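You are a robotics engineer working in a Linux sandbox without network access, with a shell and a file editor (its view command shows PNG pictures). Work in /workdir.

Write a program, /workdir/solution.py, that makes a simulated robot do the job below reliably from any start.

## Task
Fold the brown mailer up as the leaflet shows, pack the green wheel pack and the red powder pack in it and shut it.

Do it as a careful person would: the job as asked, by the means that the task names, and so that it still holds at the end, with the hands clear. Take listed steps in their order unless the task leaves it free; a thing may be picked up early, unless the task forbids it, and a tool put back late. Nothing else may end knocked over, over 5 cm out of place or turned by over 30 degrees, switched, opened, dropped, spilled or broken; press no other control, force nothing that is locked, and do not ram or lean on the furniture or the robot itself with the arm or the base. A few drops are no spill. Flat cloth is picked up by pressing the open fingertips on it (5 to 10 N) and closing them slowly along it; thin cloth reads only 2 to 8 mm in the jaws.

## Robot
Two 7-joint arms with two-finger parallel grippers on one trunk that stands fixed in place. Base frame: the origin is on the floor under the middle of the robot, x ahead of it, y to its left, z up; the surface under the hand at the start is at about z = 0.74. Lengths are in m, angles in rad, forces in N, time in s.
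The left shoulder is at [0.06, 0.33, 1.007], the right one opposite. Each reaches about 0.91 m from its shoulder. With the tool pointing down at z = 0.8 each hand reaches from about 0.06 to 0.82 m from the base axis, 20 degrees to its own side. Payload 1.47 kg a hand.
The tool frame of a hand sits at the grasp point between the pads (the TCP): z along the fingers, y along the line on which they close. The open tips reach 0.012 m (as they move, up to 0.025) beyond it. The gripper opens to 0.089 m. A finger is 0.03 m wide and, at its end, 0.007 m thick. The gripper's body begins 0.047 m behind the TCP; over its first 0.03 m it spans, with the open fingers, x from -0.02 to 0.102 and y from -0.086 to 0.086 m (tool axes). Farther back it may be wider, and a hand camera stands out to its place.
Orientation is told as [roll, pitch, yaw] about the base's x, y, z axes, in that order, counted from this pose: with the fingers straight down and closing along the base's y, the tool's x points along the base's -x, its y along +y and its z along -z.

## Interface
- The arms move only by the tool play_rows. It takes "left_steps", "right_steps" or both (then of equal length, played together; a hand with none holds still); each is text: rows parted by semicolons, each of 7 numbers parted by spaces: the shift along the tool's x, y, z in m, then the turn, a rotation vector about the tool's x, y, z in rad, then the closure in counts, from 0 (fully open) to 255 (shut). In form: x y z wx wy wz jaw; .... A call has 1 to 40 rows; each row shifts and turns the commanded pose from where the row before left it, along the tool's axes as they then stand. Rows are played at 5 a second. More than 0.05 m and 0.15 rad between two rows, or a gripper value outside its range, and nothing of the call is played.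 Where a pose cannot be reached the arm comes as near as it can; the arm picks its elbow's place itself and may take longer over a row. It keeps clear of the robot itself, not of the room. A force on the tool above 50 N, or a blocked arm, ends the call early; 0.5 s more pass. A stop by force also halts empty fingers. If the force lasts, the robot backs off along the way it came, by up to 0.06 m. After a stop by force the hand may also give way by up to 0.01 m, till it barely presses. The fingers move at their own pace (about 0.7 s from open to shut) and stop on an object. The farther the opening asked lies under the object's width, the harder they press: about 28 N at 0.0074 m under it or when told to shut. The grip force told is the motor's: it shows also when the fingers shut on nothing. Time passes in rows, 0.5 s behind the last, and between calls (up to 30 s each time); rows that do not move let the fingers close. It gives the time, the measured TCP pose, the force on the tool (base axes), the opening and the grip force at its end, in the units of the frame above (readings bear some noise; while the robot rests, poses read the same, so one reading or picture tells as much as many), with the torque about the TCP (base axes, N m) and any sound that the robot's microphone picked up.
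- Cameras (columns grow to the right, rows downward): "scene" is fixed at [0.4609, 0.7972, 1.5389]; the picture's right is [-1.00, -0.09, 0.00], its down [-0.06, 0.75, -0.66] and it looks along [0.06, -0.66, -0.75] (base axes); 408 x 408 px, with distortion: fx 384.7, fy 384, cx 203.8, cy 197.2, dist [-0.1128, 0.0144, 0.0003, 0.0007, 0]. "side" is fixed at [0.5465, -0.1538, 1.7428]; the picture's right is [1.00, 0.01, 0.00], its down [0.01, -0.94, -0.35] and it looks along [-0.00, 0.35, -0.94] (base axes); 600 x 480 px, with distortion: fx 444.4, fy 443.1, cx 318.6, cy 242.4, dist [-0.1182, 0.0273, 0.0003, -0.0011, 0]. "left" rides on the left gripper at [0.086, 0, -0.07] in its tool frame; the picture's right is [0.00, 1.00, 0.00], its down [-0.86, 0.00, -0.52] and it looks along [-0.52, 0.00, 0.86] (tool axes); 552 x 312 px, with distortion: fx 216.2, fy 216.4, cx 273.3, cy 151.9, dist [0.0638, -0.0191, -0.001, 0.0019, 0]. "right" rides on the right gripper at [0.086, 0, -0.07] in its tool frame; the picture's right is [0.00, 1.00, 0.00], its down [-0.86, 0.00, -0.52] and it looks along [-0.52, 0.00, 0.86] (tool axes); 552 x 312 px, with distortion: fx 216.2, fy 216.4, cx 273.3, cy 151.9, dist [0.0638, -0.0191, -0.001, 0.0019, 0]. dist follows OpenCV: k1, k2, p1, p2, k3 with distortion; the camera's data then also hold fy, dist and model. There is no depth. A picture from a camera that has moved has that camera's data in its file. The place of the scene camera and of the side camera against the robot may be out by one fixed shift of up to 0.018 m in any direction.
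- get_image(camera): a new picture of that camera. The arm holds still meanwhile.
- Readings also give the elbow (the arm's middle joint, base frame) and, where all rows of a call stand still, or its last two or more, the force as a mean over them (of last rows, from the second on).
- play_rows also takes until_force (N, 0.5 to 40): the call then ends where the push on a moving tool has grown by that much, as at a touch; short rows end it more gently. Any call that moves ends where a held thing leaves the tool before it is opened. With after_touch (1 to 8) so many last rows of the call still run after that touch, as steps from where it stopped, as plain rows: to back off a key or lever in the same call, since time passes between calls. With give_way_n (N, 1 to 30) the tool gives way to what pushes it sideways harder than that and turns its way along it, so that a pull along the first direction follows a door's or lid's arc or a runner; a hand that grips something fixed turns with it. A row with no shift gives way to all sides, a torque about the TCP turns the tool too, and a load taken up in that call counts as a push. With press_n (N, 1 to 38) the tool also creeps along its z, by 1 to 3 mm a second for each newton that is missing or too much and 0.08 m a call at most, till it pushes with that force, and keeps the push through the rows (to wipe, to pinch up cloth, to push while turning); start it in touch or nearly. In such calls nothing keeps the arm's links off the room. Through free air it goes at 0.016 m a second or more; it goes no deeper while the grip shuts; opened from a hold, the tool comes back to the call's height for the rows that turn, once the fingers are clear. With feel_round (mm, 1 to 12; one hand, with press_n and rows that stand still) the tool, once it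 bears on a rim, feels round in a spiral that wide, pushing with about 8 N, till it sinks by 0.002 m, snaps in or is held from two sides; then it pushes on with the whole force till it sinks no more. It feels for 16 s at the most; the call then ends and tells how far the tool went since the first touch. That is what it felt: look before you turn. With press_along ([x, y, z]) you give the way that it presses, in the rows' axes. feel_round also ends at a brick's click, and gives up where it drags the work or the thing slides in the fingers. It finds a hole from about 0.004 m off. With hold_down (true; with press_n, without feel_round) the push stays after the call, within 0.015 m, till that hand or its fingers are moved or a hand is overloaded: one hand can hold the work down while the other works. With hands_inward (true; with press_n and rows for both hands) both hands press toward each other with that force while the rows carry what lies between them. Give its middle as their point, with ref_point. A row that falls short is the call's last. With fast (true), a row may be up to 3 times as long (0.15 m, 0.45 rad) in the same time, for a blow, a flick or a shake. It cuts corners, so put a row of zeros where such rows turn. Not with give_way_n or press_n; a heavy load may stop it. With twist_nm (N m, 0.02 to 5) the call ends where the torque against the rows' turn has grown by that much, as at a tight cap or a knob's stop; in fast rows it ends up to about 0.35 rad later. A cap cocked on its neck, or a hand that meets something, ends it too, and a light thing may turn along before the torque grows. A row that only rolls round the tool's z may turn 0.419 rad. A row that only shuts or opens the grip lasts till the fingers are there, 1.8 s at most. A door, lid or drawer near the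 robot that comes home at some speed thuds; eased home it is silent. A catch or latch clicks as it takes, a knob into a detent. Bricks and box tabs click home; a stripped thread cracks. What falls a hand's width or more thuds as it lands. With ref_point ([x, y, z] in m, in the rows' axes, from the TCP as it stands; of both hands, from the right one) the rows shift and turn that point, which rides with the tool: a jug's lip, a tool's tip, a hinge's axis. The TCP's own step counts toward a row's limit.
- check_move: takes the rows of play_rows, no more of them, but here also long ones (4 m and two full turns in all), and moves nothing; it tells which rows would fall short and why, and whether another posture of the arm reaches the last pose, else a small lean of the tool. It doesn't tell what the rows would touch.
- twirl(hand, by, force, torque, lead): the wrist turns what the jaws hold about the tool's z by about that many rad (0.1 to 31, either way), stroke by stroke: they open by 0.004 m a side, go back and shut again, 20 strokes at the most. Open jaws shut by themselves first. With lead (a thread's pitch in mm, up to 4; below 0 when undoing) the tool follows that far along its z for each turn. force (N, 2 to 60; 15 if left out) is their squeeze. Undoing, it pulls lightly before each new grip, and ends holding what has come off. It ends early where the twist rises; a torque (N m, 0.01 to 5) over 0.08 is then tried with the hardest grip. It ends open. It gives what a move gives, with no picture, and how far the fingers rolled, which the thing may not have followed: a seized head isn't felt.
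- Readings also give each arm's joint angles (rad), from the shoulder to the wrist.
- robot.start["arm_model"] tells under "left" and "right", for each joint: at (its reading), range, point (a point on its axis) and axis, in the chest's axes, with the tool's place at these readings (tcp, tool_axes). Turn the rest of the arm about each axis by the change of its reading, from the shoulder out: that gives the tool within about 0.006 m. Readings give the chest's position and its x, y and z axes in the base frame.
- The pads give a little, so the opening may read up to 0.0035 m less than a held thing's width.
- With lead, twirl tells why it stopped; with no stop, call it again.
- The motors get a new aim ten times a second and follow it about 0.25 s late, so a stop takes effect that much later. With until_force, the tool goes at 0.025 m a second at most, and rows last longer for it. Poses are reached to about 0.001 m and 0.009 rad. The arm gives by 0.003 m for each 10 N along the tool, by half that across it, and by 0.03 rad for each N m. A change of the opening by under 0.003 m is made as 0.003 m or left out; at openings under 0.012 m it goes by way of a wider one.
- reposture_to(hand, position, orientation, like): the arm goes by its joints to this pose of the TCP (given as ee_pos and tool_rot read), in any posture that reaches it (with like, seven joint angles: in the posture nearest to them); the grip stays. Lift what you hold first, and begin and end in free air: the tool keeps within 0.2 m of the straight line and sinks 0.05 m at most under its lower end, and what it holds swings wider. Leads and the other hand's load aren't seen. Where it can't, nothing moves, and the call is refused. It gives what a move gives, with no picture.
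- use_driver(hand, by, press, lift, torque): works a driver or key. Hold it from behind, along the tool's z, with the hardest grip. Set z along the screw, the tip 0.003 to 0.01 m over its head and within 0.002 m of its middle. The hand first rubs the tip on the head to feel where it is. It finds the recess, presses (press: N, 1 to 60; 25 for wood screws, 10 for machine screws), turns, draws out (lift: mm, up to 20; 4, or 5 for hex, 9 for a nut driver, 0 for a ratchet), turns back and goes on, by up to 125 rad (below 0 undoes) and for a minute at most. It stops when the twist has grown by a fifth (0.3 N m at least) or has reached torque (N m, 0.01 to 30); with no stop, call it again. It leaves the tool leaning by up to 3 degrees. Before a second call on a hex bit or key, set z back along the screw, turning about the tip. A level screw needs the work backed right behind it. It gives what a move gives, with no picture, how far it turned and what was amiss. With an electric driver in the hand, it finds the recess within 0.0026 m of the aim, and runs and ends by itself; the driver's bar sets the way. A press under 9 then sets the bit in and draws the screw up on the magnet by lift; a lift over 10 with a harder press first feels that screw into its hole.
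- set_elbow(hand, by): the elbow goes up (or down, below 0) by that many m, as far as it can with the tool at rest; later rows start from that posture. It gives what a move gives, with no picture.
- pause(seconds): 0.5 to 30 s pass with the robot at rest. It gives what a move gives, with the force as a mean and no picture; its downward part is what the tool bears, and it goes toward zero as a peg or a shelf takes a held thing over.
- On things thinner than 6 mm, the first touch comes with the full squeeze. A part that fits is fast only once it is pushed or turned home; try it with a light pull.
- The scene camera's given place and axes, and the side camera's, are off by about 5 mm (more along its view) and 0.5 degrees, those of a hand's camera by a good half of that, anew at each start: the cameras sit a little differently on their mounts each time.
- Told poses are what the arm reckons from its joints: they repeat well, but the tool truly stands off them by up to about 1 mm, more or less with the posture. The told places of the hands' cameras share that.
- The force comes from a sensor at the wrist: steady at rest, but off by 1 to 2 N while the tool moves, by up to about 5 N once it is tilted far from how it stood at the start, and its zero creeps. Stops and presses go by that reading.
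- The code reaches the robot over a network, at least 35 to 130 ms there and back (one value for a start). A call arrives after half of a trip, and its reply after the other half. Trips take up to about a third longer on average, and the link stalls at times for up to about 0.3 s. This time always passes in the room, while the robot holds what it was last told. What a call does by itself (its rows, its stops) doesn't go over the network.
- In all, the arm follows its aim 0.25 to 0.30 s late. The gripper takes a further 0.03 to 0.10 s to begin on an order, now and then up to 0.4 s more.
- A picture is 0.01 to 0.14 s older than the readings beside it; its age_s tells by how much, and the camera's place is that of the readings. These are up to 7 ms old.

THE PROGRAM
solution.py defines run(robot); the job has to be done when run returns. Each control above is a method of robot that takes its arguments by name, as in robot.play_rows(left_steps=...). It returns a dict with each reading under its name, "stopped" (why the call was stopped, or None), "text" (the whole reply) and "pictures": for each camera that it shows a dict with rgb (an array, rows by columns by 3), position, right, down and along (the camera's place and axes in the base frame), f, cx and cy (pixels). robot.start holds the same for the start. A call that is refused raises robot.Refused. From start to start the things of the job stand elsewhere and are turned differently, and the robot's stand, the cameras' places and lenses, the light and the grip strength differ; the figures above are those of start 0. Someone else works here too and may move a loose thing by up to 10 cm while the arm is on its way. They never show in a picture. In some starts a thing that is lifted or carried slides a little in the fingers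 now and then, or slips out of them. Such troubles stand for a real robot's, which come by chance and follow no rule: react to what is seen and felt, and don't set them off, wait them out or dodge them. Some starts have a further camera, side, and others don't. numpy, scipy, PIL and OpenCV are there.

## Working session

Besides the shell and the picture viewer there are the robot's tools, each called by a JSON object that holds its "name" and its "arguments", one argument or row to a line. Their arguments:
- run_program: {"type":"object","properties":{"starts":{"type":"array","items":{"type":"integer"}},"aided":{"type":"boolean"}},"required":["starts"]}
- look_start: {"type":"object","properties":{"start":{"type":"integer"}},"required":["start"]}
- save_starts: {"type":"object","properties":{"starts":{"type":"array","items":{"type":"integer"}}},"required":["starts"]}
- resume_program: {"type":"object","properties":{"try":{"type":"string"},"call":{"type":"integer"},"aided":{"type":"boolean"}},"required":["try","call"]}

Start 0 reads:
t: 0.0
left_ee_pos: [0.452, 0.386, 0.9935]
left_tool_rot: [0.002, 0.002, 0.003]
left_force: [0.0, 0.0, 0.0]
left_ft_torque: [0.0, 0.0, 0.0]
left_grip_width: 0.0888
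left_finger_force: 0.2
left_joint angles: [-0.969, -0.365, 0.735, 2.229, 0.257, 1.201, 2.782]
left_elbow: [0.05, 0.2539, 1.2951]
right_ee_pos: [0.3895, -0.0435, 1.0674]
right_tool_rot: [0.002, 0.0, 0.0]
right_force: [0.0, 0.0, 0.0]
right_ft_torque: [0.0, 0.0, 0.0]
right_grip_width: 0.0888
right_finger_force: 0.1
right_joint angles: [0.648, -0.147, 0.063, 1.911, 0.01, 1.374, -2.433]
right_elbow: [0.0651, -0.3219, 1.3052]
chest position: [0.0001, 0.0001, 1.007]
chest axes: [[1.0, 0.0004, 0.0], [-0.0004, 1.0, 0.0], [0.0, 0.0, 1.0]]
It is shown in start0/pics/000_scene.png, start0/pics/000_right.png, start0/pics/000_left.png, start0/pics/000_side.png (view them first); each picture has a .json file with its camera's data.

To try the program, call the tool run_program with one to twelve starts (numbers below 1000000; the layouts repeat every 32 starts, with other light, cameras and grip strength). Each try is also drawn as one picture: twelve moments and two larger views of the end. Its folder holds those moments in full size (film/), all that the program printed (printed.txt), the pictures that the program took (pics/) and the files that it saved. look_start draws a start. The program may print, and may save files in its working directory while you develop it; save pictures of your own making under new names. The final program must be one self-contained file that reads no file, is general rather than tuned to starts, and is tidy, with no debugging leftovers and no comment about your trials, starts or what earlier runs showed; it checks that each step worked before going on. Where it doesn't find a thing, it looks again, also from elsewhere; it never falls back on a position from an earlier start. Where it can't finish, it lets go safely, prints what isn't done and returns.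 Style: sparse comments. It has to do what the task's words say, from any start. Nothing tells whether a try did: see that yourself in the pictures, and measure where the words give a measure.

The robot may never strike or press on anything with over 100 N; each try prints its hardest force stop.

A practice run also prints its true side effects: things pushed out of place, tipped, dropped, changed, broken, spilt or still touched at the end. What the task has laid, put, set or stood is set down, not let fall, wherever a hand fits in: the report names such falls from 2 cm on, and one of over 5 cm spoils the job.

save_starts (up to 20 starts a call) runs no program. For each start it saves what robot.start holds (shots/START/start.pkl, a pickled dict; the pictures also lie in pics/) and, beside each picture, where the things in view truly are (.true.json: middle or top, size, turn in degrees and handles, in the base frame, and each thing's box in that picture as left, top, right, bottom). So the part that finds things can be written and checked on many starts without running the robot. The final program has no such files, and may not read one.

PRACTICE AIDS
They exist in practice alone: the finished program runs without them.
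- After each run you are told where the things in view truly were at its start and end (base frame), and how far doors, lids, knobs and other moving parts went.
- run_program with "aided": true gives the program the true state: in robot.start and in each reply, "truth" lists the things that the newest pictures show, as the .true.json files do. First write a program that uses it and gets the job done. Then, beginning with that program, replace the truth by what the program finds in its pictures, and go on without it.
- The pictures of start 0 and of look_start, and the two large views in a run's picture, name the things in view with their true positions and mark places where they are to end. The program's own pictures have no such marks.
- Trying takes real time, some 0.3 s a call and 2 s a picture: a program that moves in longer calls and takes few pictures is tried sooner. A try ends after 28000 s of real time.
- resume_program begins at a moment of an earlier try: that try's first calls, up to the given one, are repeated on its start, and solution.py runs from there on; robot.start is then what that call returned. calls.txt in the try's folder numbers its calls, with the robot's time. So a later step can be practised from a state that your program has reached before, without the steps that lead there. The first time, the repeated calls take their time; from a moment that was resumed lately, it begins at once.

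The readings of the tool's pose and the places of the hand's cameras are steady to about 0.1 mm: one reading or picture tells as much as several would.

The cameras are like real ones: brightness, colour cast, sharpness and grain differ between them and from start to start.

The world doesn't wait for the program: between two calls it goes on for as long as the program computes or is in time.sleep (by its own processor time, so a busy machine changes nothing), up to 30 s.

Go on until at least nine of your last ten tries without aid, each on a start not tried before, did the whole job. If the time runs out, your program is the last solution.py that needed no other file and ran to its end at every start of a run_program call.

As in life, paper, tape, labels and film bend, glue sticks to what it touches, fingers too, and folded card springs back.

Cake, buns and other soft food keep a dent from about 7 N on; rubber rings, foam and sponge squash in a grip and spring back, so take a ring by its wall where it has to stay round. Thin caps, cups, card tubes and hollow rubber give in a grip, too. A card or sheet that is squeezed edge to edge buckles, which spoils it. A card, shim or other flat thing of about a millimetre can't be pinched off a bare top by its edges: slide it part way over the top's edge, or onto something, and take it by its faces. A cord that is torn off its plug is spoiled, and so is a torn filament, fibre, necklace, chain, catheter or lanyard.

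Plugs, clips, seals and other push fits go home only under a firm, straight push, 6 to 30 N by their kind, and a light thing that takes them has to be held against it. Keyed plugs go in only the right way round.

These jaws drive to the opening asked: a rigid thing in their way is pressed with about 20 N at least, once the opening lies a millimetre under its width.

```bash
cd /workdir; ls -laR . | head -60; nproc; free -g; python3 -c "import numpy, scipy, cv2, PIL; print(numpy.__version__, scipy.__version__, cv2.__version__, PIL.__version__)"; pip list 2>/dev/null | head -80
```

```text
.:
total 16
drwxr-xr-x  4 agent agent 4096 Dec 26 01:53 .
drwxr-xr-x 22 root  root  4096 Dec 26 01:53 ..
drwxr-xr-x  2 agent agent 4096 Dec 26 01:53 pics
drwxr-xr-x  3 agent agent 4096 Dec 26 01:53 start0

./pics:
total 8
drwxr-xr-x 2 agent agent 4096 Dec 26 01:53 .
drwxr-xr-x 4 agent agent 4096 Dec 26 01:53 ..

./start0:
total 12
drwxr-xr-x 3 agent agent 4096 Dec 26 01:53 .
drwxr-xr-x 4 agent agent 4096 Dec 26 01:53 ..
drwxr-xr-x 2 agent agent 4096 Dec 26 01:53 pics

./start0/pics:
total 1096
drwxr-xr-x 2 agent agent   4096 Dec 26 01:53 .
drwxr-xr-x 3 agent agent   4096 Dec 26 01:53 ..
-rw-r--r-- 1 agent agent    270 Jan  1  1970 000_left.json
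-rw-r--r-- 1 agent agent 233571 Jan  1  1970 000_left.png
-rw-r--r-- 1 agent agent    275 Jan  1  1970 000_right.json
-rw-r--r-- 1 agent agent 232722 Jan  1  1970 000_right.png
-rw-r--r-- 1 agent agent    277 Jan  1  1970 000_scene.json
-rw-r--r-- 1 agent agent 270564 Jan  1  1970 000_scene.png
-rw-r--r-- 1 agent agent    277 Jan  1  1970 000_side.json
-rw-r--r-- 1 agent agent 350423 Jan  1  1970 000_side.png
2
               total        used        free      shared  buff/cache   available
Mem:               3           0           3           0           0           3
Swap:              0           0           0
2.3.5 1.16.1 4.12.0 12.3.0
```

View /workdir/start0/pics/000_scene.png

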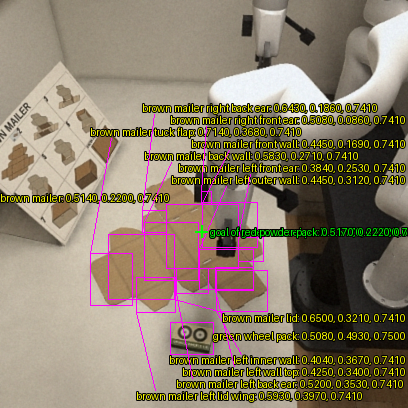

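View /workdir/start0/pics/000_side.png

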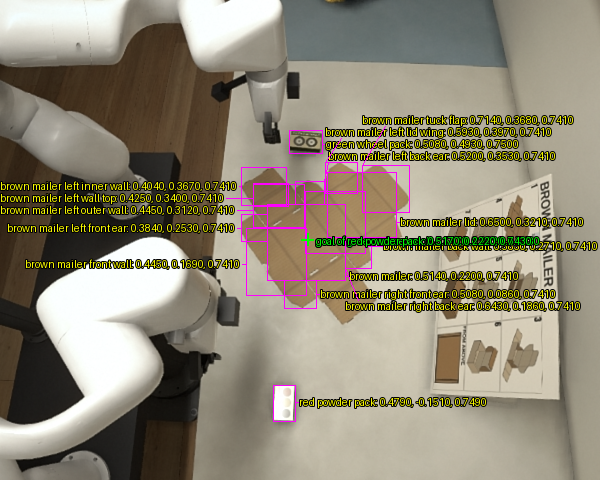

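View /workdir/start0/pics/000_left.png

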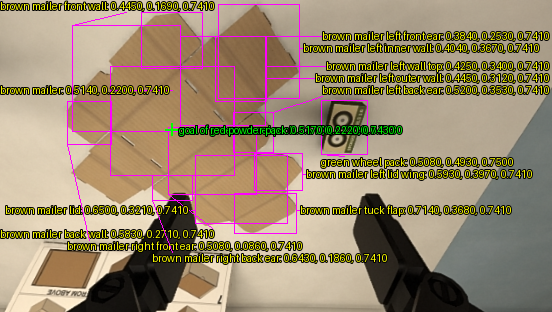

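View /workdir/start0/pics/000_right.png

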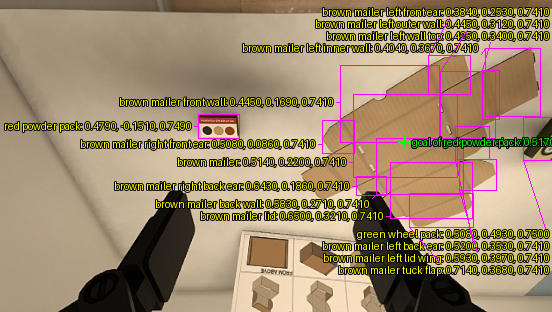

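{"name": "save_starts", "arguments": {
  "starts": [0,1,2,3,4,5,6,7,8,9,10,11,12,13,14,15,16,17,18,19]
}}

```text
shots/0: start.pkl, pics/000_scene.true.json, pics/000_right.true.json, pics/000_left.true.json, pics/000_side.true.json
shots/1: start.pkl, pics/000_scene.true.json, pics/000_right.true.json, pics/000_left.true.json, pics/000_side.true.json
shots/2: start.pkl, pics/000_scene.true.json, pics/000_right.true.json, pics/000_left.true.json, pics/000_side.true.json
shots/3: start.pkl, pics/000_scene.true.json, pics/000_right.true.json, pics/000_left.true.json, pics/000_side.true.json
shots/4: start.pkl, pics/000_scene.true.json, pics/000_right.true.json, pics/000_left.true.json, pics/000_side.true.json
shots/5: start.pkl, pics/000_scene.true.json, pics/000_right.true.json, pics/000_left.true.json, pics/000_side.true.json
shots/6: start.pkl, pics/000_scene.true.json, pics/000_right.true.json, pics/000_left.true.json, pics/000_side.true.json
shots/7: start.pkl, pics/000_scene.true.json, pics/000_right.true.json, pics/000_left.true.json, pics/000_side.true.json
shots/8: start.pkl, pics/000_scene.true.json, pics/000_right.true.json, pics/000_left.true.json, pics/000_side.true.json
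shots/9: start.pkl, pics/000_scene.true.json, pics/000_right.true.json, pics/000_left.true.json, pics/000_side.true.json
shots/10: start.pkl, pics/000_scene.true.json, pics/000_right.true.json, pics/000_left.true.json, pics/000_side.true.json
shots/11: start.pkl, pics/000_scene.true.json, pics/000_right.true.json, pics/000_left.true.json, pics/000_side.true.json
shots/12: start.pkl, pics/000_scene.true.json, pics/000_right.true.json, pics/000_left.true.json, pics/000_side.true.json
shots/13: start.pkl, pics/000_scene.true.json, pics/000_right.true.json, pics/000_left.true.json, pics/000_side.true.json
shots/14: start.pkl, pics/000_scene.true.json, pics/000_right.true.json, pics/000_left.true.json, pics/000_side.true.json
shots/15: start.pkl, pics/000_scene.true.json, pics/000_right.true.json, pics/000_left.true.json, pics/000_side.true.json
shots/16: start.pkl, pics/000_scene.true.json, pics/000_right.true.json, pics/000_left.true.json, pics/000_side.true.json
shots/17: start.pkl, pics/000_scene.true.json, pics/000_right.true.json, pics/000_left.true.json, pics/000_side.true.json
shots/18: start.pkl, pics/000_scene.true.json, pics/000_right.true.json, pics/000_left.true.json, pics/000_side.true.json
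shots/19: start.pkl, pics/000_scene.true.json, pics/000_right.true.json, pics/000_left.true.json, pics/000_side.true.json
```

```bash
cd /workdir; cat start0/pics/*.json; ls -R shots | head -40
```

```text
{"position": [0.3646, 0.3857, 1.0631], "right": [-0.0034, 1.0, 0.0001], "down": [0.857, 0.0029, 0.5154], "along": [0.5154, 0.002, -0.857], "f": 216.2, "cx": 273.3, "cy": 151.9, "fy": 216.4, "dist": [0.0638, -0.0191, -0.001, 0.0019, 0], "model": "radial", "age_s": 0.026}{"position": [0.303, -0.0432, 1.1379], "right": [-0.0003, 1.0, -0.0004], "down": [0.8557, 0.0005, 0.5175], "along": [0.5175, -0.0003, -0.8557], "f": 216.2, "cx": 273.3, "cy": 151.9, "fy": 216.4, "dist": [0.0638, -0.0191, -0.001, 0.0019, 0], "model": "radial", "age_s": 0.026}{"position": [0.4609, 0.7972, 1.5389], "right": [-0.9963, -0.0861, 0.0], "down": [-0.0647, 0.7489, -0.6595], "along": [0.0568, -0.6571, -0.7517], "f": 384.7, "cx": 203.8, "cy": 197.2, "fy": 384.0, "dist": [-0.1128, 0.0144, 0.0003, 0.0007, 0], "model": "radial", "age_s": 0.065}{"position": [0.5465, -0.1538, 1.7428], "right": [0.9999, 0.0134, 0.0], "down": [0.0125, -0.9353, -0.3538], "along": [-0.0047, 0.3537, -0.9353], "f": 444.4, "cx": 318.6, "cy": 242.4, "fy": 443.1, "dist": [-0.1182, 0.0273, 0.0003, -0.0011, 0], "model": "radial", "age_s": 0.096}shots:
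0
1
10
11
12
13
14
15
16
17
18
19
2
3
4
5
6
7
8
9

shots/0:
pics
start.pkl

shots/0/pics:
000_left.json
000_left.png
000_left.true.json
000_right.json
000_right.png
000_right.true.json
000_scene.json
000_scene.png
000_scene.true.json
000_side.json
000_side.png
000_side.true.json
```

{"name": "save_starts", "arguments": {
  "starts": [20,21,22,23,24,25,26,27,28,29,30,31]
}}

```text
shots/20: start.pkl, pics/000_scene.true.json, pics/000_right.true.json, pics/000_left.true.json, pics/000_side.true.json
shots/21: start.pkl, pics/000_scene.true.json, pics/000_right.true.json, pics/000_left.true.json, pics/000_side.true.json
shots/22: start.pkl, pics/000_scene.true.json, pics/000_right.true.json, pics/000_left.true.json, pics/000_side.true.json
shots/23: start.pkl, pics/000_scene.true.json, pics/000_right.true.json, pics/000_left.true.json, pics/000_side.true.json
shots/24: start.pkl, pics/000_scene.true.json, pics/000_right.true.json, pics/000_left.true.json, pics/000_side.true.json
shots/25: start.pkl, pics/000_scene.true.json, pics/000_right.true.json, pics/000_left.true.json, pics/000_side.true.json
shots/26: start.pkl, pics/000_scene.true.json, pics/000_right.true.json, pics/000_left.true.json, pics/000_side.true.json
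shots/27: start.pkl, pics/000_scene.true.json, pics/000_right.true.json, pics/000_left.true.json, pics/000_side.true.json
shots/28: start.pkl, pics/000_scene.true.json, pics/000_right.true.json, pics/000_left.true.json, pics/000_side.true.json
shots/29: start.pkl, pics/000_scene.true.json, pics/000_right.true.json, pics/000_left.true.json, pics/000_side.true.json
shots/30: start.pkl, pics/000_scene.true.json, pics/000_right.true.json, pics/000_left.true.json, pics/000_side.true.json
shots/31: start.pkl, pics/000_scene.true.json, pics/000_right.true.json, pics/000_left.true.json, pics/000_side.true.json
```

```bash
cd /workdir; cat shots/0/pics/000_side.true.json; echo; python3 -c "
import pickle,numpy as np
d=pickle.load(open('shots/0/start.pkl','rb'))
for k,v in d.items():
    if k=='pictures':
        for c,p in v.items(): print(c,{a:(b if a!='rgb' else b.shape) for a,b in p.items()})
    else: print(k,repr(v))
"
```

```text
{"time_s": 0.0, "things": [{"name": "brown mailer", "centre": [0.514, 0.22, 0.741], "size": [0.166, 0.108, 0.003], "yaw": -53.0, "tilt": 0, "foot_top_z": [0.74, 0.743], "box": [267, 204, 345, 280]}, {"name": "green wheel pack", "centre": [0.508, 0.493, 0.75], "size": [0.08, 0.048, 0.02], "yaw": 175.0, "tilt": 0, "foot_top_z": [0.74, 0.76], "box": [289, 130, 322, 153]}, {"name": "brown mailer inside", "top": [0.517, 0.222, 0.743], "size": [0.122, 0.081], "yaw": -53.0}, {"name": "red powder pack", "centre": [0.479, -0.151, 0.749], "size": [0.072, 0.042, 0.018], "yaw": -91.0, "tilt": 0, "foot_top_z": [0.74, 0.758], "box": [273, 385, 295, 421]}, {"name": "brown mailer left inner wall", "centre": [0.404, 0.367, 0.741], "handles": [[0.39, 0.386, 0.741]], "moves": "turns", "axis": [0.8, 0.6, 0.0], "pivot": [0.423, 0.342, 0.741], "now": 0.0, "shut_open":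 [90.0, 0.0], "box": [241, 167, 286, 205]}, {"name": "brown mailer left wall top", "centre": [0.425, 0.34, 0.741], "moves": "turns", "axis": [0.8, 0.6, 0.0], "pivot": [0.427, 0.337, 0.741], "now": 0.0, "shut_open": [90.0, 0.0], "box": [253, 183, 288, 206]}, {"name": "brown mailer left outer wall", "centre": [0.445, 0.312, 0.741], "moves": "turns", "axis": [0.8, 0.6, 0.0], "pivot": [0.464, 0.286, 0.741], "now": -0.0, "shut_open": [90.0, 0.0], "box": [253, 184, 304, 227]}, {"name": "brown mailer left back ear", "centre": [0.52, 0.353, 0.741], "handles": [[0.506, 0.365, 0.741]], "moves": "turns", "axis": [0.8, 0.6, 0.0], "pivot": [0.535, 0.335, 0.741], "now": 0.0, "shut_open": [90.0, 0.0], "box": [295, 181, 324, 204]}, {"name": "brown mailer left lid wing", "centre": [0.593, 0.397, 0.741], "handles": [[0.588, 0.422, 0.741]], "moves": "turns", "axis": [0.8, 0.6, 0.0], "pivot": [0.606, 0.377, 0.741], "now": 0.0, "shut_open": [90.0, 0.0], "box": [325, 162, 357, 193]}, {"name": "brown mailer left front ear", "centre": [0.384, 0.253, 0.741], "handles": [[0.377, 0.27, 0.741]], "moves": "turns", "axis": [0.8, 0.6, 0.0], "pivot": [0.397, 0.232, 0.741], "now": -0.0, "shut_open": [90.0, 0.0], "box": [241, 214, 267, 241]}, {"name": "brown mailer back wall", "centre": [0.583, 0.271, 0.741], "moves": "turns", "axis": [0.6, -0.8, 0.0], "pivot": [0.557, 0.252, 0.741], "now": -0.0, "shut_open": [90.0, 0.0], "box": [305, 191, 365, 253]}, {"name": "brown mailer lid", "centre": [0.65, 0.321, 0.741], "moves": "turns", "axis": [0.6, -0.8, 0.0], "pivot": [0.608, 0.289, 0.741], "now": -0.0, "shut_open": [90.0, 0.0], "box": [327, 172, 396, 237]}, {"name": "brown mailer front wall", "centre": [0.445, 0.169, 0.741], "moves": "turns", "axis": [-0.6, 0.8, 0.0], "pivot": [0.47, 0.187, 0.741], "now": 0.0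, "shut_open": [90.0, 0.0], "box": [246, 228, 306, 295]}, {"name": "brown mailer tuck flap", "centre": [0.714, 0.368, 0.741], "handles": [[0.73, 0.38, 0.741]], "moves": "turns", "axis": [0.6, -0.8, 0.0], "pivot": [0.692, 0.352, 0.741], "now": -0.0, "shut_open": [90.0, 0.0], "box": [362, 165, 409, 212]}, {"name": "brown mailer right front ear", "centre": [0.508, 0.086, 0.741], "handles": [[0.522, 0.074, 0.741]], "moves": "turns", "axis": [-0.8, -0.6, 0.0], "pivot": [0.492, 0.104, 0.741], "now": -0.0, "shut_open": [90.0, 0.0], "box": [284, 280, 316, 308]}, {"name": "brown mailer right back ear", "centre": [0.643, 0.186, 0.741], "handles": [[0.651, 0.169, 0.741]], "moves": "turns", "axis": [-0.8, -0.6, 0.0], "pivot": [0.631, 0.207, 0.741], "now": 0.0, "shut_open": [90.0, 0.0], "box": [345, 240, 371, 268]}]}
stopped None
text 't: 0.0\nleft_ee_pos: [0.452, 0.386, 0.9935]\nleft_tool_rot: [0.002, 0.002, 0.003]\nleft_force: [0.0, 0.0, 0.0]\nleft_ft_torque: [0.0, 0.0, 0.0]\nleft_grip_width: 0.0888\nleft_finger_force: 0.2\nleft_joint angles: [-0.969, -0.365, 0.735, 2.229, 0.257, 1.201, 2.782]\nleft_elbow: [0.05, 0.2539, 1.2951]\nright_ee_pos: [0.3895, -0.0435, 1.0674]\nright_tool_rot: [0.002, 0.0, 0.0]\nright_force: [0.0, 0.0, 0.0]\nright_ft_torque: [0.0, 0.0, 0.0]\nright_grip_width: 0.0888\nright_finger_force: 0.1\nright_joint angles: [0.648, -0.147, 0.063, 1.911, 0.01, 1.374, -2.433]\nright_elbow: [0.0651, -0.3219, 1.3052]\nchest position: [0.0001, 0.0001, 1.007]\nchest axes: [[1.0, 0.0004, 0.0], [-0.0004, 1.0, 0.0], [0.0, 0.0, 1.0]]'
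t 0.0
left_ee_pos [0.452, 0.386, 0.9935]
left_tool_rot [0.002, 0.002, 0.003]
left_force [0.0, 0.0, 0.0]
left_ft_torque [0.0, 0.0, 0.0]
left_grip_width 0.0888
left_finger_force 0.2
left_joint angles [-0.969, -0.365, 0.735, 2.229, 0.257, 1.201, 2.782]
left_elbow [0.05, 0.2539, 1.2951]
right_ee_pos [0.3895, -0.0435, 1.0674]
right_tool_rot [0.002, 0.0, 0.0]
right_force [0.0, 0.0, 0.0]
right_ft_torque [0.0, 0.0, 0.0]
right_grip_width 0.0888
right_finger_force 0.1
right_joint angles [0.648, -0.147, 0.063, 1.911, 0.01, 1.374, -2.433]
right_elbow [0.0651, -0.3219, 1.3052]
chest position [0.0001, 0.0001, 1.007]
chest axes [[1.0, 0.0004, 0.0], [-0.0004, 1.0, 0.0], [0.0, 0.0, 1.0]]
scene {'position': array([0.4609, 0.7972, 1.5389]), 'right': array([-0.9963, -0.0861,  0.    ]), 'down': array([-0.0647,  0.7489, -0.6595]), 'along': array([ 0.0568, -0.6571, -0.7517]), 'f': 384.7, 'cx': 203.8, 'cy': 197.2, 'fy': 384.0, 'dist': array([-0.1128,  0.0144,  0.0003,  0.0007,  0.    ]), 'model': 'radial', 'age_s': 0.065, 'rgb': (408, 408, 3)}
right {'position': array([ 0.303 , -0.0432,  1.1379]), 'right': array([-3.e-04,  1.e+00, -4.e-04]), 'down': array([8.557e-01, 5.000e-04, 5.175e-01]), 'along': array([ 5.175e-01, -3.000e-04, -8.557e-01]), 'f': 216.2, 'cx': 273.3, 'cy': 151.9, 'fy': 216.4, 'dist': array([ 0.0638, -0.0191, -0.001 ,  0.0019,  0.    ]), 'model': 'radial', 'age_s': 0.026, 'rgb': (312, 552, 3)}
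left {'position': array([0.3646, 0.3857, 1.0631]), 'right': array([-3.4e-03,  1.0e+00,  1.0e-04]), 'down': array([0.857 , 0.0029, 0.5154]), 'along': array([ 0.5154,  0.002 , -0.857 ]), 'f': 216.2, 'cx': 273.3, 'cy': 151.9, 'fy': 216.4, 'dist': array([ 0.0638, -0.0191, -0.001 ,  0.0019,  0.    ]), 'model': 'radial', 'age_s': 0.026, 'rgb': (312, 552, 3)}
side {'position': array([ 0.5465, -0.1538,  1.7428]), 'right': array([0.9999, 0.0134, 0.    ]), 'down': array([ 0.0125, -0.9353, -0.3538]), 'along': array([-0.0047,  0.3537, -0.9353]), 'f': 444.4, 'cx': 318.6, 'cy': 242.4, 'fy': 443.1, 'dist': array([-0.1182,  0.0273,  0.0003, -0.0011,  0.    ]), 'model': 'radial', 'age_s': 0.096, 'rgb': (480, 600, 3)}
arm_model {'left': {'at': [-0.96831, -0.36408, 0.73496, 2.22879, 0.25691, 1.20096, 2.7824], 'range': [[-3.05433, 3.05433], [-2.02458, 2.05949], [-3.05433, 3.05433], [-0.05236, 3.15905], [-3.05433, 3.05433], [-1.65806, 3.10669], [-3.05433, 3.05433]], 'point': [[0.06, 0.33, 0.0], [0.06, 0.33, 0.0], [0.0009, 0.244, 0.2738], [0.0505, 0.2541, 0.2877], [0.3814, 0.3584, 0.2333], [0.3814, 0.3584, 0.2333], [0.4523, 0.3854, 0.1363]], 'axis': [[0.0, 0.0, -1.0], [-0.8239, 0.5667, 0.0], [0.2018, 0.2934, -0.9344], [-0.2561, 0.9367, 0.2388], [-0.8714, -0.3307, 0.3625], [-0.354, 0.9352, 0.0021], [0.0017, -0.0016, 1.0]], 'slides': [False, False, False, False, False, False, False], 'tcp': [0.452, 0.3857, -0.0135], 'tool_axes': [[-1.0, -0.0026, 0.0017], [-0.0026, 1.0, 0.0016], [-0.0017, 0.0016, -1.0]]}, 'right': {'at': [0.64682, -0.14608, 0.06301, 1.91201, 0.0096, 1.37445, -2.43369], 'range': [[-3.05433, 3.05433], [-2.02458, 2.05949], [-3.05433, 3.05433], [-0.05236, 3.15905], [-3.05433, 3.05433], [-1.65806, 3.10669], [-3.05433, 3.05433]], 'point': [[0.06, -0.33, 0.0], [0.06, -0.33, 0.0], [0.026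, -0.3557, 0.2899], [0.0653, -0.3218, 0.2975], [0.3317, -0.0932, 0.3071], [0.3317, -0.0932, 0.3071], [0.3895, -0.0437, 0.2102]], 'axis': [[0.0, 0.0, 1.0], [-0.6027, 0.798, 0.0], [-0.1162, -0.0878, 0.9893], [-0.6512, 0.7589, -0.0092], [0.7456, 0.6375, -0.1941], [-0.6498, 0.7601, 0.0003], [0.0007, 0.001, -1.0]], 'slides': [False, False, False, False, False, False, False], 'tcp': [0.3896, -0.0436, 0.0604], 'tool_axes': [[-1.0, 0.0006, -0.0007], [0.0006, 1.0, 0.001], [0.0007, 0.001, -1.0]]}}
```

```bash
cd /workdir; mkdir -p v; cat > summ.py <<'E'
import json,glob,pickle,numpy as np
for s in range(32):
    T={}
    for f in glob.glob(f'shots/{s}/pics/*.true.json'):
        for t in json.load(open(f))['things']: T[t['name']]=t
    d=pickle.load(open(f'shots/{s}/start.pkl','rb'))
    m=T.get('brown mailer')
    print(s,list(d['pictures']),'M',m['centre'],m['size'],m['yaw'],T.get('brown mailer inside',{}).get('size'))
    for n,t in T.items():
        if 'mailer' not in n: print('     ',n,t.get('centre'),t.get('size'),t.get('yaw'))
    print('      chest',d['chest position'],d['left_ee_pos'],d['right_ee_pos'], d['arm_model']['left']['point'][0])
E
python3 summ.py
```

```text
0 ['scene', 'right', 'left', 'side'] M [0.514, 0.22, 0.741] [0.166, 0.108, 0.003] -53.0 [0.122, 0.081]
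      green wheel pack [0.508, 0.493, 0.75] [0.08, 0.048, 0.02] 175.0
      red powder pack [0.479, -0.151, 0.749] [0.072, 0.042, 0.018] -91.0
      chest [0.0001, 0.0001, 1.007] [0.452, 0.386, 0.9935] [0.3895, -0.0435, 1.0674] [0.06, 0.33, 0.0]
1 ['scene', 'right', 'left', 'side'] M [0.631, 0.02, 0.741] [0.166, 0.108, 0.003] 40.0 [0.122, 0.081]
      green wheel pack [0.588, 0.316, 0.75] [0.08, 0.048, 0.02] 48.0
      red powder pack [0.618, -0.249, 0.749] [0.072, 0.042, 0.018] -30.0
      chest [0.0, 0.0002, 1.007] [0.5728, 0.2392, 0.9915] [0.4389, -0.1473, 1.0276] [0.06, 0.33, 0.0]
2 ['scene', 'right', 'left', 'side'] M [0.525, 0.081, 0.741] [0.166, 0.108, 0.003] 49.0 [0.122, 0.081]
      green wheel pack [0.592, 0.399, 0.75] [0.08, 0.048, 0.02] -137.0
      red powder pack [0.566, -0.211, 0.749] [0.072, 0.042, 0.018] -56.0
      chest [-0.0001, 0.0002, 1.0072] [0.4145, 0.2063, 1.0597] [0.4498, -0.1099, 0.9918] [0.06, 0.33, 0.0]
3 ['scene', 'right', 'left', 'side'] M [0.572, 0.066, 0.741] [0.166, 0.108, 0.003] -130.0 [0.122, 0.081]
      green wheel pack [0.57, 0.439, 0.75] [0.08, 0.048, 0.02] -115.0
      red powder pack [0.584, -0.229, 0.749] [0.072, 0.042, 0.018] -38.0
      chest [0.0001, -0.0, 1.0071] [0.4149, 0.2053, 1.0836] [0.452, -0.0984, 1.0283] [0.06, 0.33, 0.0]
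4 ['scene', 'right', 'left', 'side'] M [0.547, 0.012, 0.741] [0.166, 0.108, 0.003] -104.0 [0.122, 0.081]
      green wheel pack [0.6, 0.312, 0.75] [0.08, 0.048, 0.02] -20.0
      red powder pack [0.57, -0.27, 0.749] [0.072, 0.042, 0.018] 171.0
      chest [0.0, 0.0, 1.0069] [0.4759, 0.243, 0.9816] [0.37, -0.1299, 1.0804] [0.06, 0.33, 0.0]
5 ['scene', 'right', 'left', 'side'] M [0.629, 0.005, 0.741] [0.166, 0.108, 0.003] 137.0 [0.122, 0.081]
      green wheel pack [0.632, 0.312, 0.75] [0.08, 0.048, 0.02] 158.0
      red powder pack [0.62, -0.305, 0.749] [0.072, 0.042, 0.018] -106.0
      chest [-0.0, 0.0001, 1.0069] [0.4713, 0.2515, 1.0174] [0.4704, -0.2297, 1.0122] [0.06, 0.33, 0.0]
6 ['scene', 'right', 'left', 'side'] M [0.505, -0.071, 0.741] [0.166, 0.108, 0.003] -129.0 [0.122, 0.081]
      green wheel pack [0.544, 0.305, 0.75] [0.08, 0.048, 0.02] 30.0
      red powder pack [0.5, -0.364, 0.749] [0.072, 0.042, 0.018] -144.0
      chest [-0.0002, -0.0, 1.007] [0.4299, 0.172, 1.07] [0.4232, -0.1883, 1.0197] [0.06, 0.33, 0.0]
7 ['scene', 'right', 'left', 'side'] M [0.523, 0.143, 0.741] [0.166, 0.108, 0.003] -103.0 [0.122, 0.081]
      green wheel pack [0.584, 0.455, 0.75] [0.08, 0.048, 0.02] -153.0
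      red powder pack [0.623, -0.223, 0.749] [0.072, 0.042, 0.018] 89.0
      chest [0.0, -0.0001, 1.007] [0.4097, 0.3425, 1.0621] [0.4527, -0.0966, 1.053] [0.06, 0.33, 0.0]
8 ['scene', 'right', 'left', 'side'] M [0.533, 0.006, 0.741] [0.166, 0.108, 0.003] -105.0 [0.122, 0.081]
      green wheel pack [0.6, 0.354, 0.75] [0.08, 0.048, 0.02] -176.0
      red powder pack [0.637, -0.262, 0.749] [0.072, 0.042, 0.018] 147.0
      chest [-0.0001, 0.0001, 1.007] [0.4266, 0.1795, 1.03] [0.4857, -0.21, 0.9872] [0.06, 0.33, 0.0]
9 ['scene', 'right', 'left', 'side'] M [0.479, 0.038, 0.741] [0.166, 0.108, 0.003] -122.0 [0.122, 0.081]
      green wheel pack [0.566, 0.377, 0.75] [0.08, 0.048, 0.02] 78.0
      red powder pack [0.556, -0.257, 0.749] [0.072, 0.042, 0.018] 56.0
      chest [0.0, -0.0001, 1.007] [0.4143, 0.206, 1.0572] [0.4769, -0.114, 1.0294] [0.06, 0.33, 0.0]
10 ['scene', 'right', 'left', 'side'] M [0.477, 0.003, 0.741] [0.166, 0.108, 0.003] -64.0 [0.122, 0.081]
      green wheel pack [0.59, 0.267, 0.75] [0.08, 0.048, 0.02] -136.0
      red powder pack [0.553, -0.345, 0.749] [0.072, 0.042, 0.018] 46.0
      chest [-0.0001, -0.0, 1.0068] [0.4364, 0.1541, 1.0405] [0.4263, -0.1798, 1.0598] [0.06, 0.33, 0.0]
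11 ['scene', 'right', 'left', 'side'] M [0.594, -0.046, 0.741] [0.166, 0.108, 0.003] 66.0 [0.122, 0.081]
      green wheel pack [0.636, 0.304, 0.75] [0.08, 0.048, 0.02] 19.0
      red powder pack [0.639, -0.349, 0.749] [0.072, 0.042, 0.018] -76.0
      chest [-0.0, -0.0002, 1.007] [0.6204, 0.2349, 0.9883] [0.4961, -0.2593, 0.9879] [0.06, 0.33, 0.0]
12 ['scene', 'right', 'left', 'side'] M [0.592, -0.053, 0.741] [0.166, 0.108, 0.003] 175.0 [0.122, 0.081]
      green wheel pack [0.582, 0.219, 0.75] [0.08, 0.048, 0.02] -75.0
      red powder pack [0.578, -0.408, 0.749] [0.072, 0.042, 0.018] 90.0
      chest [0.0, 0.0001, 1.007] [0.3823, 0.087, 1.0573] [0.3851, -0.2571, 1.084] [0.06, 0.33, 0.0]
13 ['scene', 'right', 'left', 'side'] M [0.532, 0.063, 0.741] [0.166, 0.108, 0.003] -59.0 [0.122, 0.081]
      green wheel pack [0.536, 0.419, 0.75] [0.08, 0.048, 0.02] -93.0
      red powder pack [0.588, -0.227, 0.749] [0.072, 0.042, 0.018] -167.0
      chest [-0.0001, 0.0002, 1.007] [0.3927, 0.2439, 1.0522] [0.4402, -0.1416, 1.0456] [0.06, 0.33, 0.0]
14 ['scene', 'right', 'left', 'side'] M [0.606, 0.133, 0.741] [0.166, 0.108, 0.003] -151.0 [0.122, 0.081]
      green wheel pack [0.618, 0.434, 0.75] [0.08, 0.048, 0.02] -39.0
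      red powder pack [0.619, -0.227, 0.749] [0.072, 0.042, 0.018] -14.0
      chest [0.0, -0.0001, 1.0068] [0.4014, 0.2898, 1.0382] [0.4553, -0.0827, 1.0118] [0.06, 0.33, 0.0]
15 ['scene', 'right', 'left', 'side'] M [0.612, -0.108, 0.741] [0.166, 0.108, 0.003] -115.0 [0.122, 0.081]
      green wheel pack [0.643, 0.252, 0.75] [0.08, 0.048, 0.02] 28.0
      red powder pack [0.58, -0.428, 0.749] [0.072, 0.042, 0.018] 66.0
      chest [0.0002, -0.0001, 1.0071] [0.497, 0.1127, 0.9808] [0.2403, -0.5624, 1.0486] [0.06, 0.33, 0.0]
16 ['scene', 'right', 'left', 'side'] M [0.496, 0.01, 0.741] [0.166, 0.108, 0.003] -77.0 [0.122, 0.081]
      green wheel pack [0.481, 0.347, 0.75] [0.08, 0.048, 0.02] 61.0
      red powder pack [0.504, -0.293, 0.749] [0.072, 0.042, 0.018] -54.0
      chest [0.0001, 0.0001, 1.0071] [0.4553, 0.2013, 0.9958] [0.4223, -0.1893, 1.0742] [0.06, 0.33, 0.0]
17 ['scene', 'right', 'left', 'side'] M [0.545, 0.072, 0.741] [0.166, 0.108, 0.003] -84.0 [0.122, 0.081]
      green wheel pack [0.649, 0.382, 0.75] [0.08, 0.048, 0.02] 95.0
      red powder pack [0.618, -0.227, 0.749] [0.072, 0.042, 0.018] -120.0
      chest [0.0001, -0.0002, 1.007] [0.3162, 0.638, 1.0801] [0.4936, -0.1906, 0.9774] [0.06, 0.33, 0.0]
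18 ['scene', 'right', 'left', 'side'] M [0.581, 0.054, 0.741] [0.166, 0.108, 0.003] -88.0 [0.122, 0.081]
      green wheel pack [0.692, 0.29, 0.75] [0.08, 0.048, 0.02] 37.0
      red powder pack [0.63, -0.276, 0.749] [0.072, 0.042, 0.018] -20.0
      chest [0.0, 0.0001, 1.0069] [0.5555, 0.3405, 0.9772] [0.2863, -0.5175, 1.0194] [0.06, 0.33, 0.0]
19 ['scene', 'right', 'left', 'side'] M [0.535, 0.072, 0.741] [0.166, 0.108, 0.003] -60.0 [0.122, 0.081]
      green wheel pack [0.649, 0.416, 0.75] [0.08, 0.048, 0.02] 85.0
      red powder pack [0.589, -0.23, 0.749] [0.072, 0.042, 0.018] -132.0
      chest [-0.0001, 0.0001, 1.0071] [0.3121, 0.6415, 1.0844] [0.3834, -0.0803, 1.0823] [0.06, 0.33, 0.0]
20 ['scene', 'right', 'left', 'side'] M [0.499, 0.034, 0.741] [0.166, 0.108, 0.003] -101.0 [0.122, 0.081]
      green wheel pack [0.536, 0.452, 0.75] [0.08, 0.048, 0.02] -69.0
      red powder pack [0.541, -0.193, 0.749] [0.072, 0.042, 0.018] -101.0
      chest [0.0001, -0.0001, 1.0072] [0.4563, 0.3022, 0.9895] [0.4434, -0.1324, 1.0195] [0.06, 0.33, 0.0]
21 ['scene', 'right', 'left', 'side'] M [0.587, 0.112, 0.741] [0.166, 0.108, 0.003] -99.0 [0.122, 0.081]
      green wheel pack [0.621, 0.408, 0.75] [0.08, 0.048, 0.02] 48.0
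      red powder pack [0.626, -0.313, 0.749] [0.072, 0.042, 0.018] -95.0
      chest [0.0002, 0.0001, 1.0073] [0.4299, 0.3165, 1.015] [0.4484, -0.1155, 1.0526] [0.06, 0.33, 0.0]
22 ['scene', 'right', 'left', 'side'] M [0.564, 0.103, 0.741] [0.166, 0.108, 0.003] -123.0 [0.122, 0.081]
      green wheel pack [0.579, 0.419, 0.75] [0.08, 0.048, 0.02] -11.0
      red powder pack [0.555, -0.249, 0.749] [0.072, 0.042, 0.018] -167.0
      chest [-0.0001, -0.0001, 1.007] [0.4746, 0.2776, 0.9986] [0.4389, -0.1465, 1.0344] [0.06, 0.33, 0.0]
23 ['scene', 'right', 'left', 'side'] M [0.557, 0.006, 0.741] [0.166, 0.108, 0.003] -54.0 [0.122, 0.081]
      green wheel pack [0.58, 0.461, 0.75] [0.08, 0.048, 0.02] -100.0
      red powder pack [0.545, -0.245, 0.749] [0.072, 0.042, 0.018] 73.0
      chest [-0.0001, 0.0, 1.007] [0.4211, 0.1917, 1.0664] [0.4321, -0.1668, 1.0463] [0.06, 0.33, 0.0]
24 ['scene', 'right', 'left', 'side'] M [0.572, 0.174, 0.741] [0.166, 0.108, 0.003] 158.0 [0.122, 0.081]
      green wheel pack [0.594, 0.44, 0.75] [0.08, 0.048, 0.02] 101.0
      red powder pack [0.534, -0.215, 0.749] [0.072, 0.042, 0.018] 82.0
      chest [0.0001, 0.0, 1.0069] [0.3844, 0.2576, 1.0684] [0.3847, -0.0735, 1.0602] [0.06, 0.33, 0.0]
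25 ['scene', 'right', 'left', 'side'] M [0.547, -0.02, 0.741] [0.166, 0.108, 0.003] -143.0 [0.122, 0.081]
      green wheel pack [0.638, 0.235, 0.75] [0.08, 0.048, 0.02] -166.0
      red powder pack [0.585, -0.353, 0.749] [0.072, 0.042, 0.018] 137.0
      chest [0.0001, 0.0, 1.0069] [0.4319, 0.1652, 1.0003] [0.4167, -0.2021, 1.0619] [0.06, 0.33, 0.0]
26 ['scene', 'right', 'left', 'side'] M [0.573, 0.153, 0.741] [0.166, 0.108, 0.003] -66.0 [0.122, 0.081]
      green wheel pack [0.605, 0.449, 0.75] [0.08, 0.048, 0.02] -123.0
      red powder pack [0.643, -0.176, 0.749] [0.072, 0.042, 0.018] -131.0
      chest [0.0001, 0.0001, 1.007] [0.4354, 0.31, 1.0365] [0.3821, -0.0849, 1.0768] [0.06, 0.33, 0.0]
27 ['scene', 'right', 'left', 'side'] M [0.512, 0.114, 0.741] [0.166, 0.108, 0.003] -74.0 [0.122, 0.081]
      green wheel pack [0.531, 0.382, 0.75] [0.08, 0.048, 0.02] 80.0
      red powder pack [0.541, -0.198, 0.749] [0.072, 0.042, 0.018] 153.0
      chest [0.0, 0.0001, 1.007] [0.3916, 0.2475, 1.0751] [0.4469, -0.1196, 1.0052] [0.06, 0.33, 0.0]
28 ['scene', 'right', 'left', 'side'] M [0.57, 0.095, 0.741] [0.166, 0.108, 0.003] -135.0 [0.122, 0.081]
      green wheel pack [0.53, 0.38, 0.75] [0.08, 0.048, 0.02] -175.0
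      red powder pack [0.57, -0.218, 0.749] [0.072, 0.042, 0.018] 43.0
      chest [0.0001, -0.0001, 1.007] [0.513, 0.335, 1.034] [0.4384, -0.1489, 1.0674] [0.06, 0.33, 0.0]
29 ['scene', 'right', 'left', 'side'] M [0.564, 0.039, 0.741] [0.166, 0.108, 0.003] -65.0 [0.122, 0.081]
      green wheel pack [0.551, 0.345, 0.75] [0.08, 0.048, 0.02] -154.0
      red powder pack [0.538, -0.259, 0.749] [0.072, 0.042, 0.018] -57.0
      chest [0.0, 0.0002, 1.0071] [0.4406, 0.2482, 1.0368] [0.4479, -0.1175, 1.0397] [0.06, 0.33, 0.0]
30 ['scene', 'right', 'left', 'side'] M [0.536, 0.056, 0.741] [0.166, 0.108, 0.003] -76.0 [0.122, 0.081]
      green wheel pack [0.553, 0.337, 0.75] [0.08, 0.048, 0.02] 19.0
      red powder pack [0.559, -0.287, 0.749] [0.072, 0.042, 0.018] 112.0
      chest [0.0002, -0.0001, 1.007] [0.4277, 0.1767, 0.9995] [0.4373, -0.1515, 0.9883] [0.06, 0.33, 0.0]
31 ['scene', 'right', 'left', 'side'] M [0.56, -0.093, 0.741] [0.166, 0.108, 0.003] -3.0 [0.122, 0.081]
      green wheel pack [0.633, 0.271, 0.75] [0.08, 0.048, 0.02] 178.0
      red powder pack [0.583, -0.343, 0.749] [0.072, 0.042, 0.018] 45.0
      chest [0.0001, -0.0001, 1.0071] [0.3788, 0.0982, 1.08] [0.39, -0.2491, 1.084] [0.06, 0.33, 0.0]
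```

```bash
cd /workdir; python3 -c "
from PIL import Image
import glob
ims=[Image.open(f'shots/0/pics/000_{c}.png') for c in ['side','scene','left','right']]
ims[0].resize((1500,1200),Image.LANCZOS).save('v/a.png')
W=Image.new('RGB',(1104,1248))
W.paste(ims[2].resize((1104,624),Image.LANCZOS),(0,0));W.paste(ims[3].resize((1104,624),Image.LANCZOS),(0,624));W.save('v/b.png')
"
```

```text
(no output)
```

View /workdir/v/a.png

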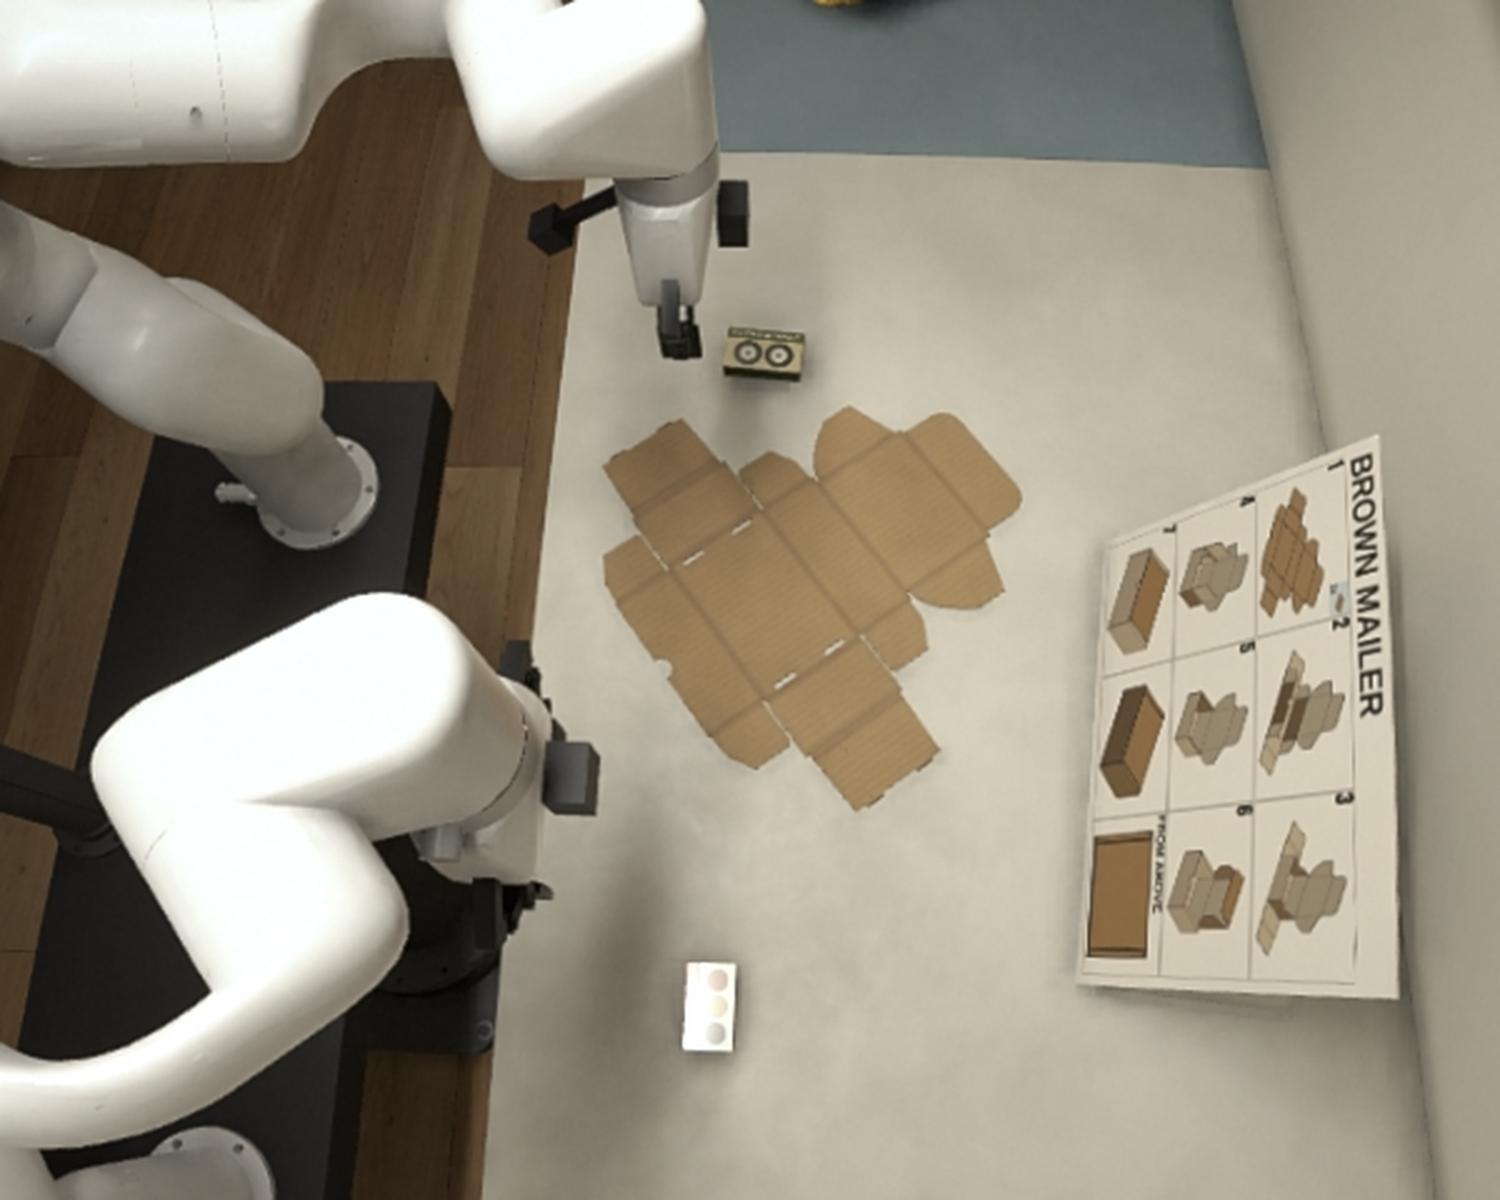

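View /workdir/v/b.png

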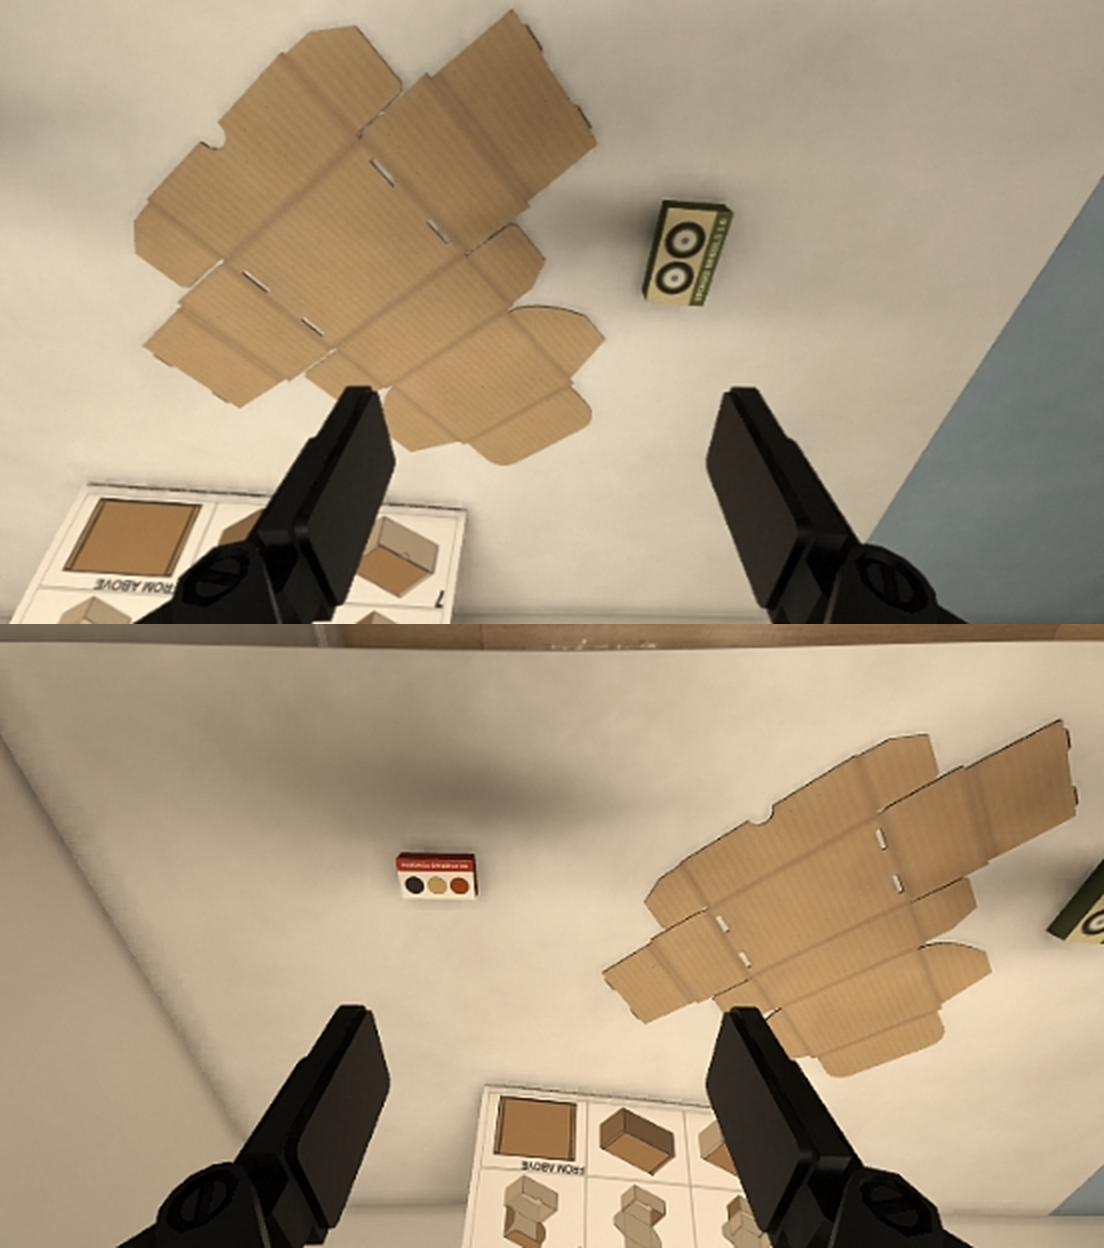

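```bash
cd /workdir; python3 -c "
from PIL import Image, ImageDraw
for k in range(2):
    W=Image.new('RGB',(2000,1600))
    for i in range(16):
        s=16*k+i
        im=Image.open(f'shots/{s}/pics/000_side.png').convert('RGB').resize((500,400),Image.LANCZOS)
        ImageDraw.Draw(im).text((5,5),str(s),fill=(255,0,0))
        W.paste(im,(500*(i%4),400*(i//4)))
    W.save(f'v/side{k}.png')
"
```

```text
(no output)
```

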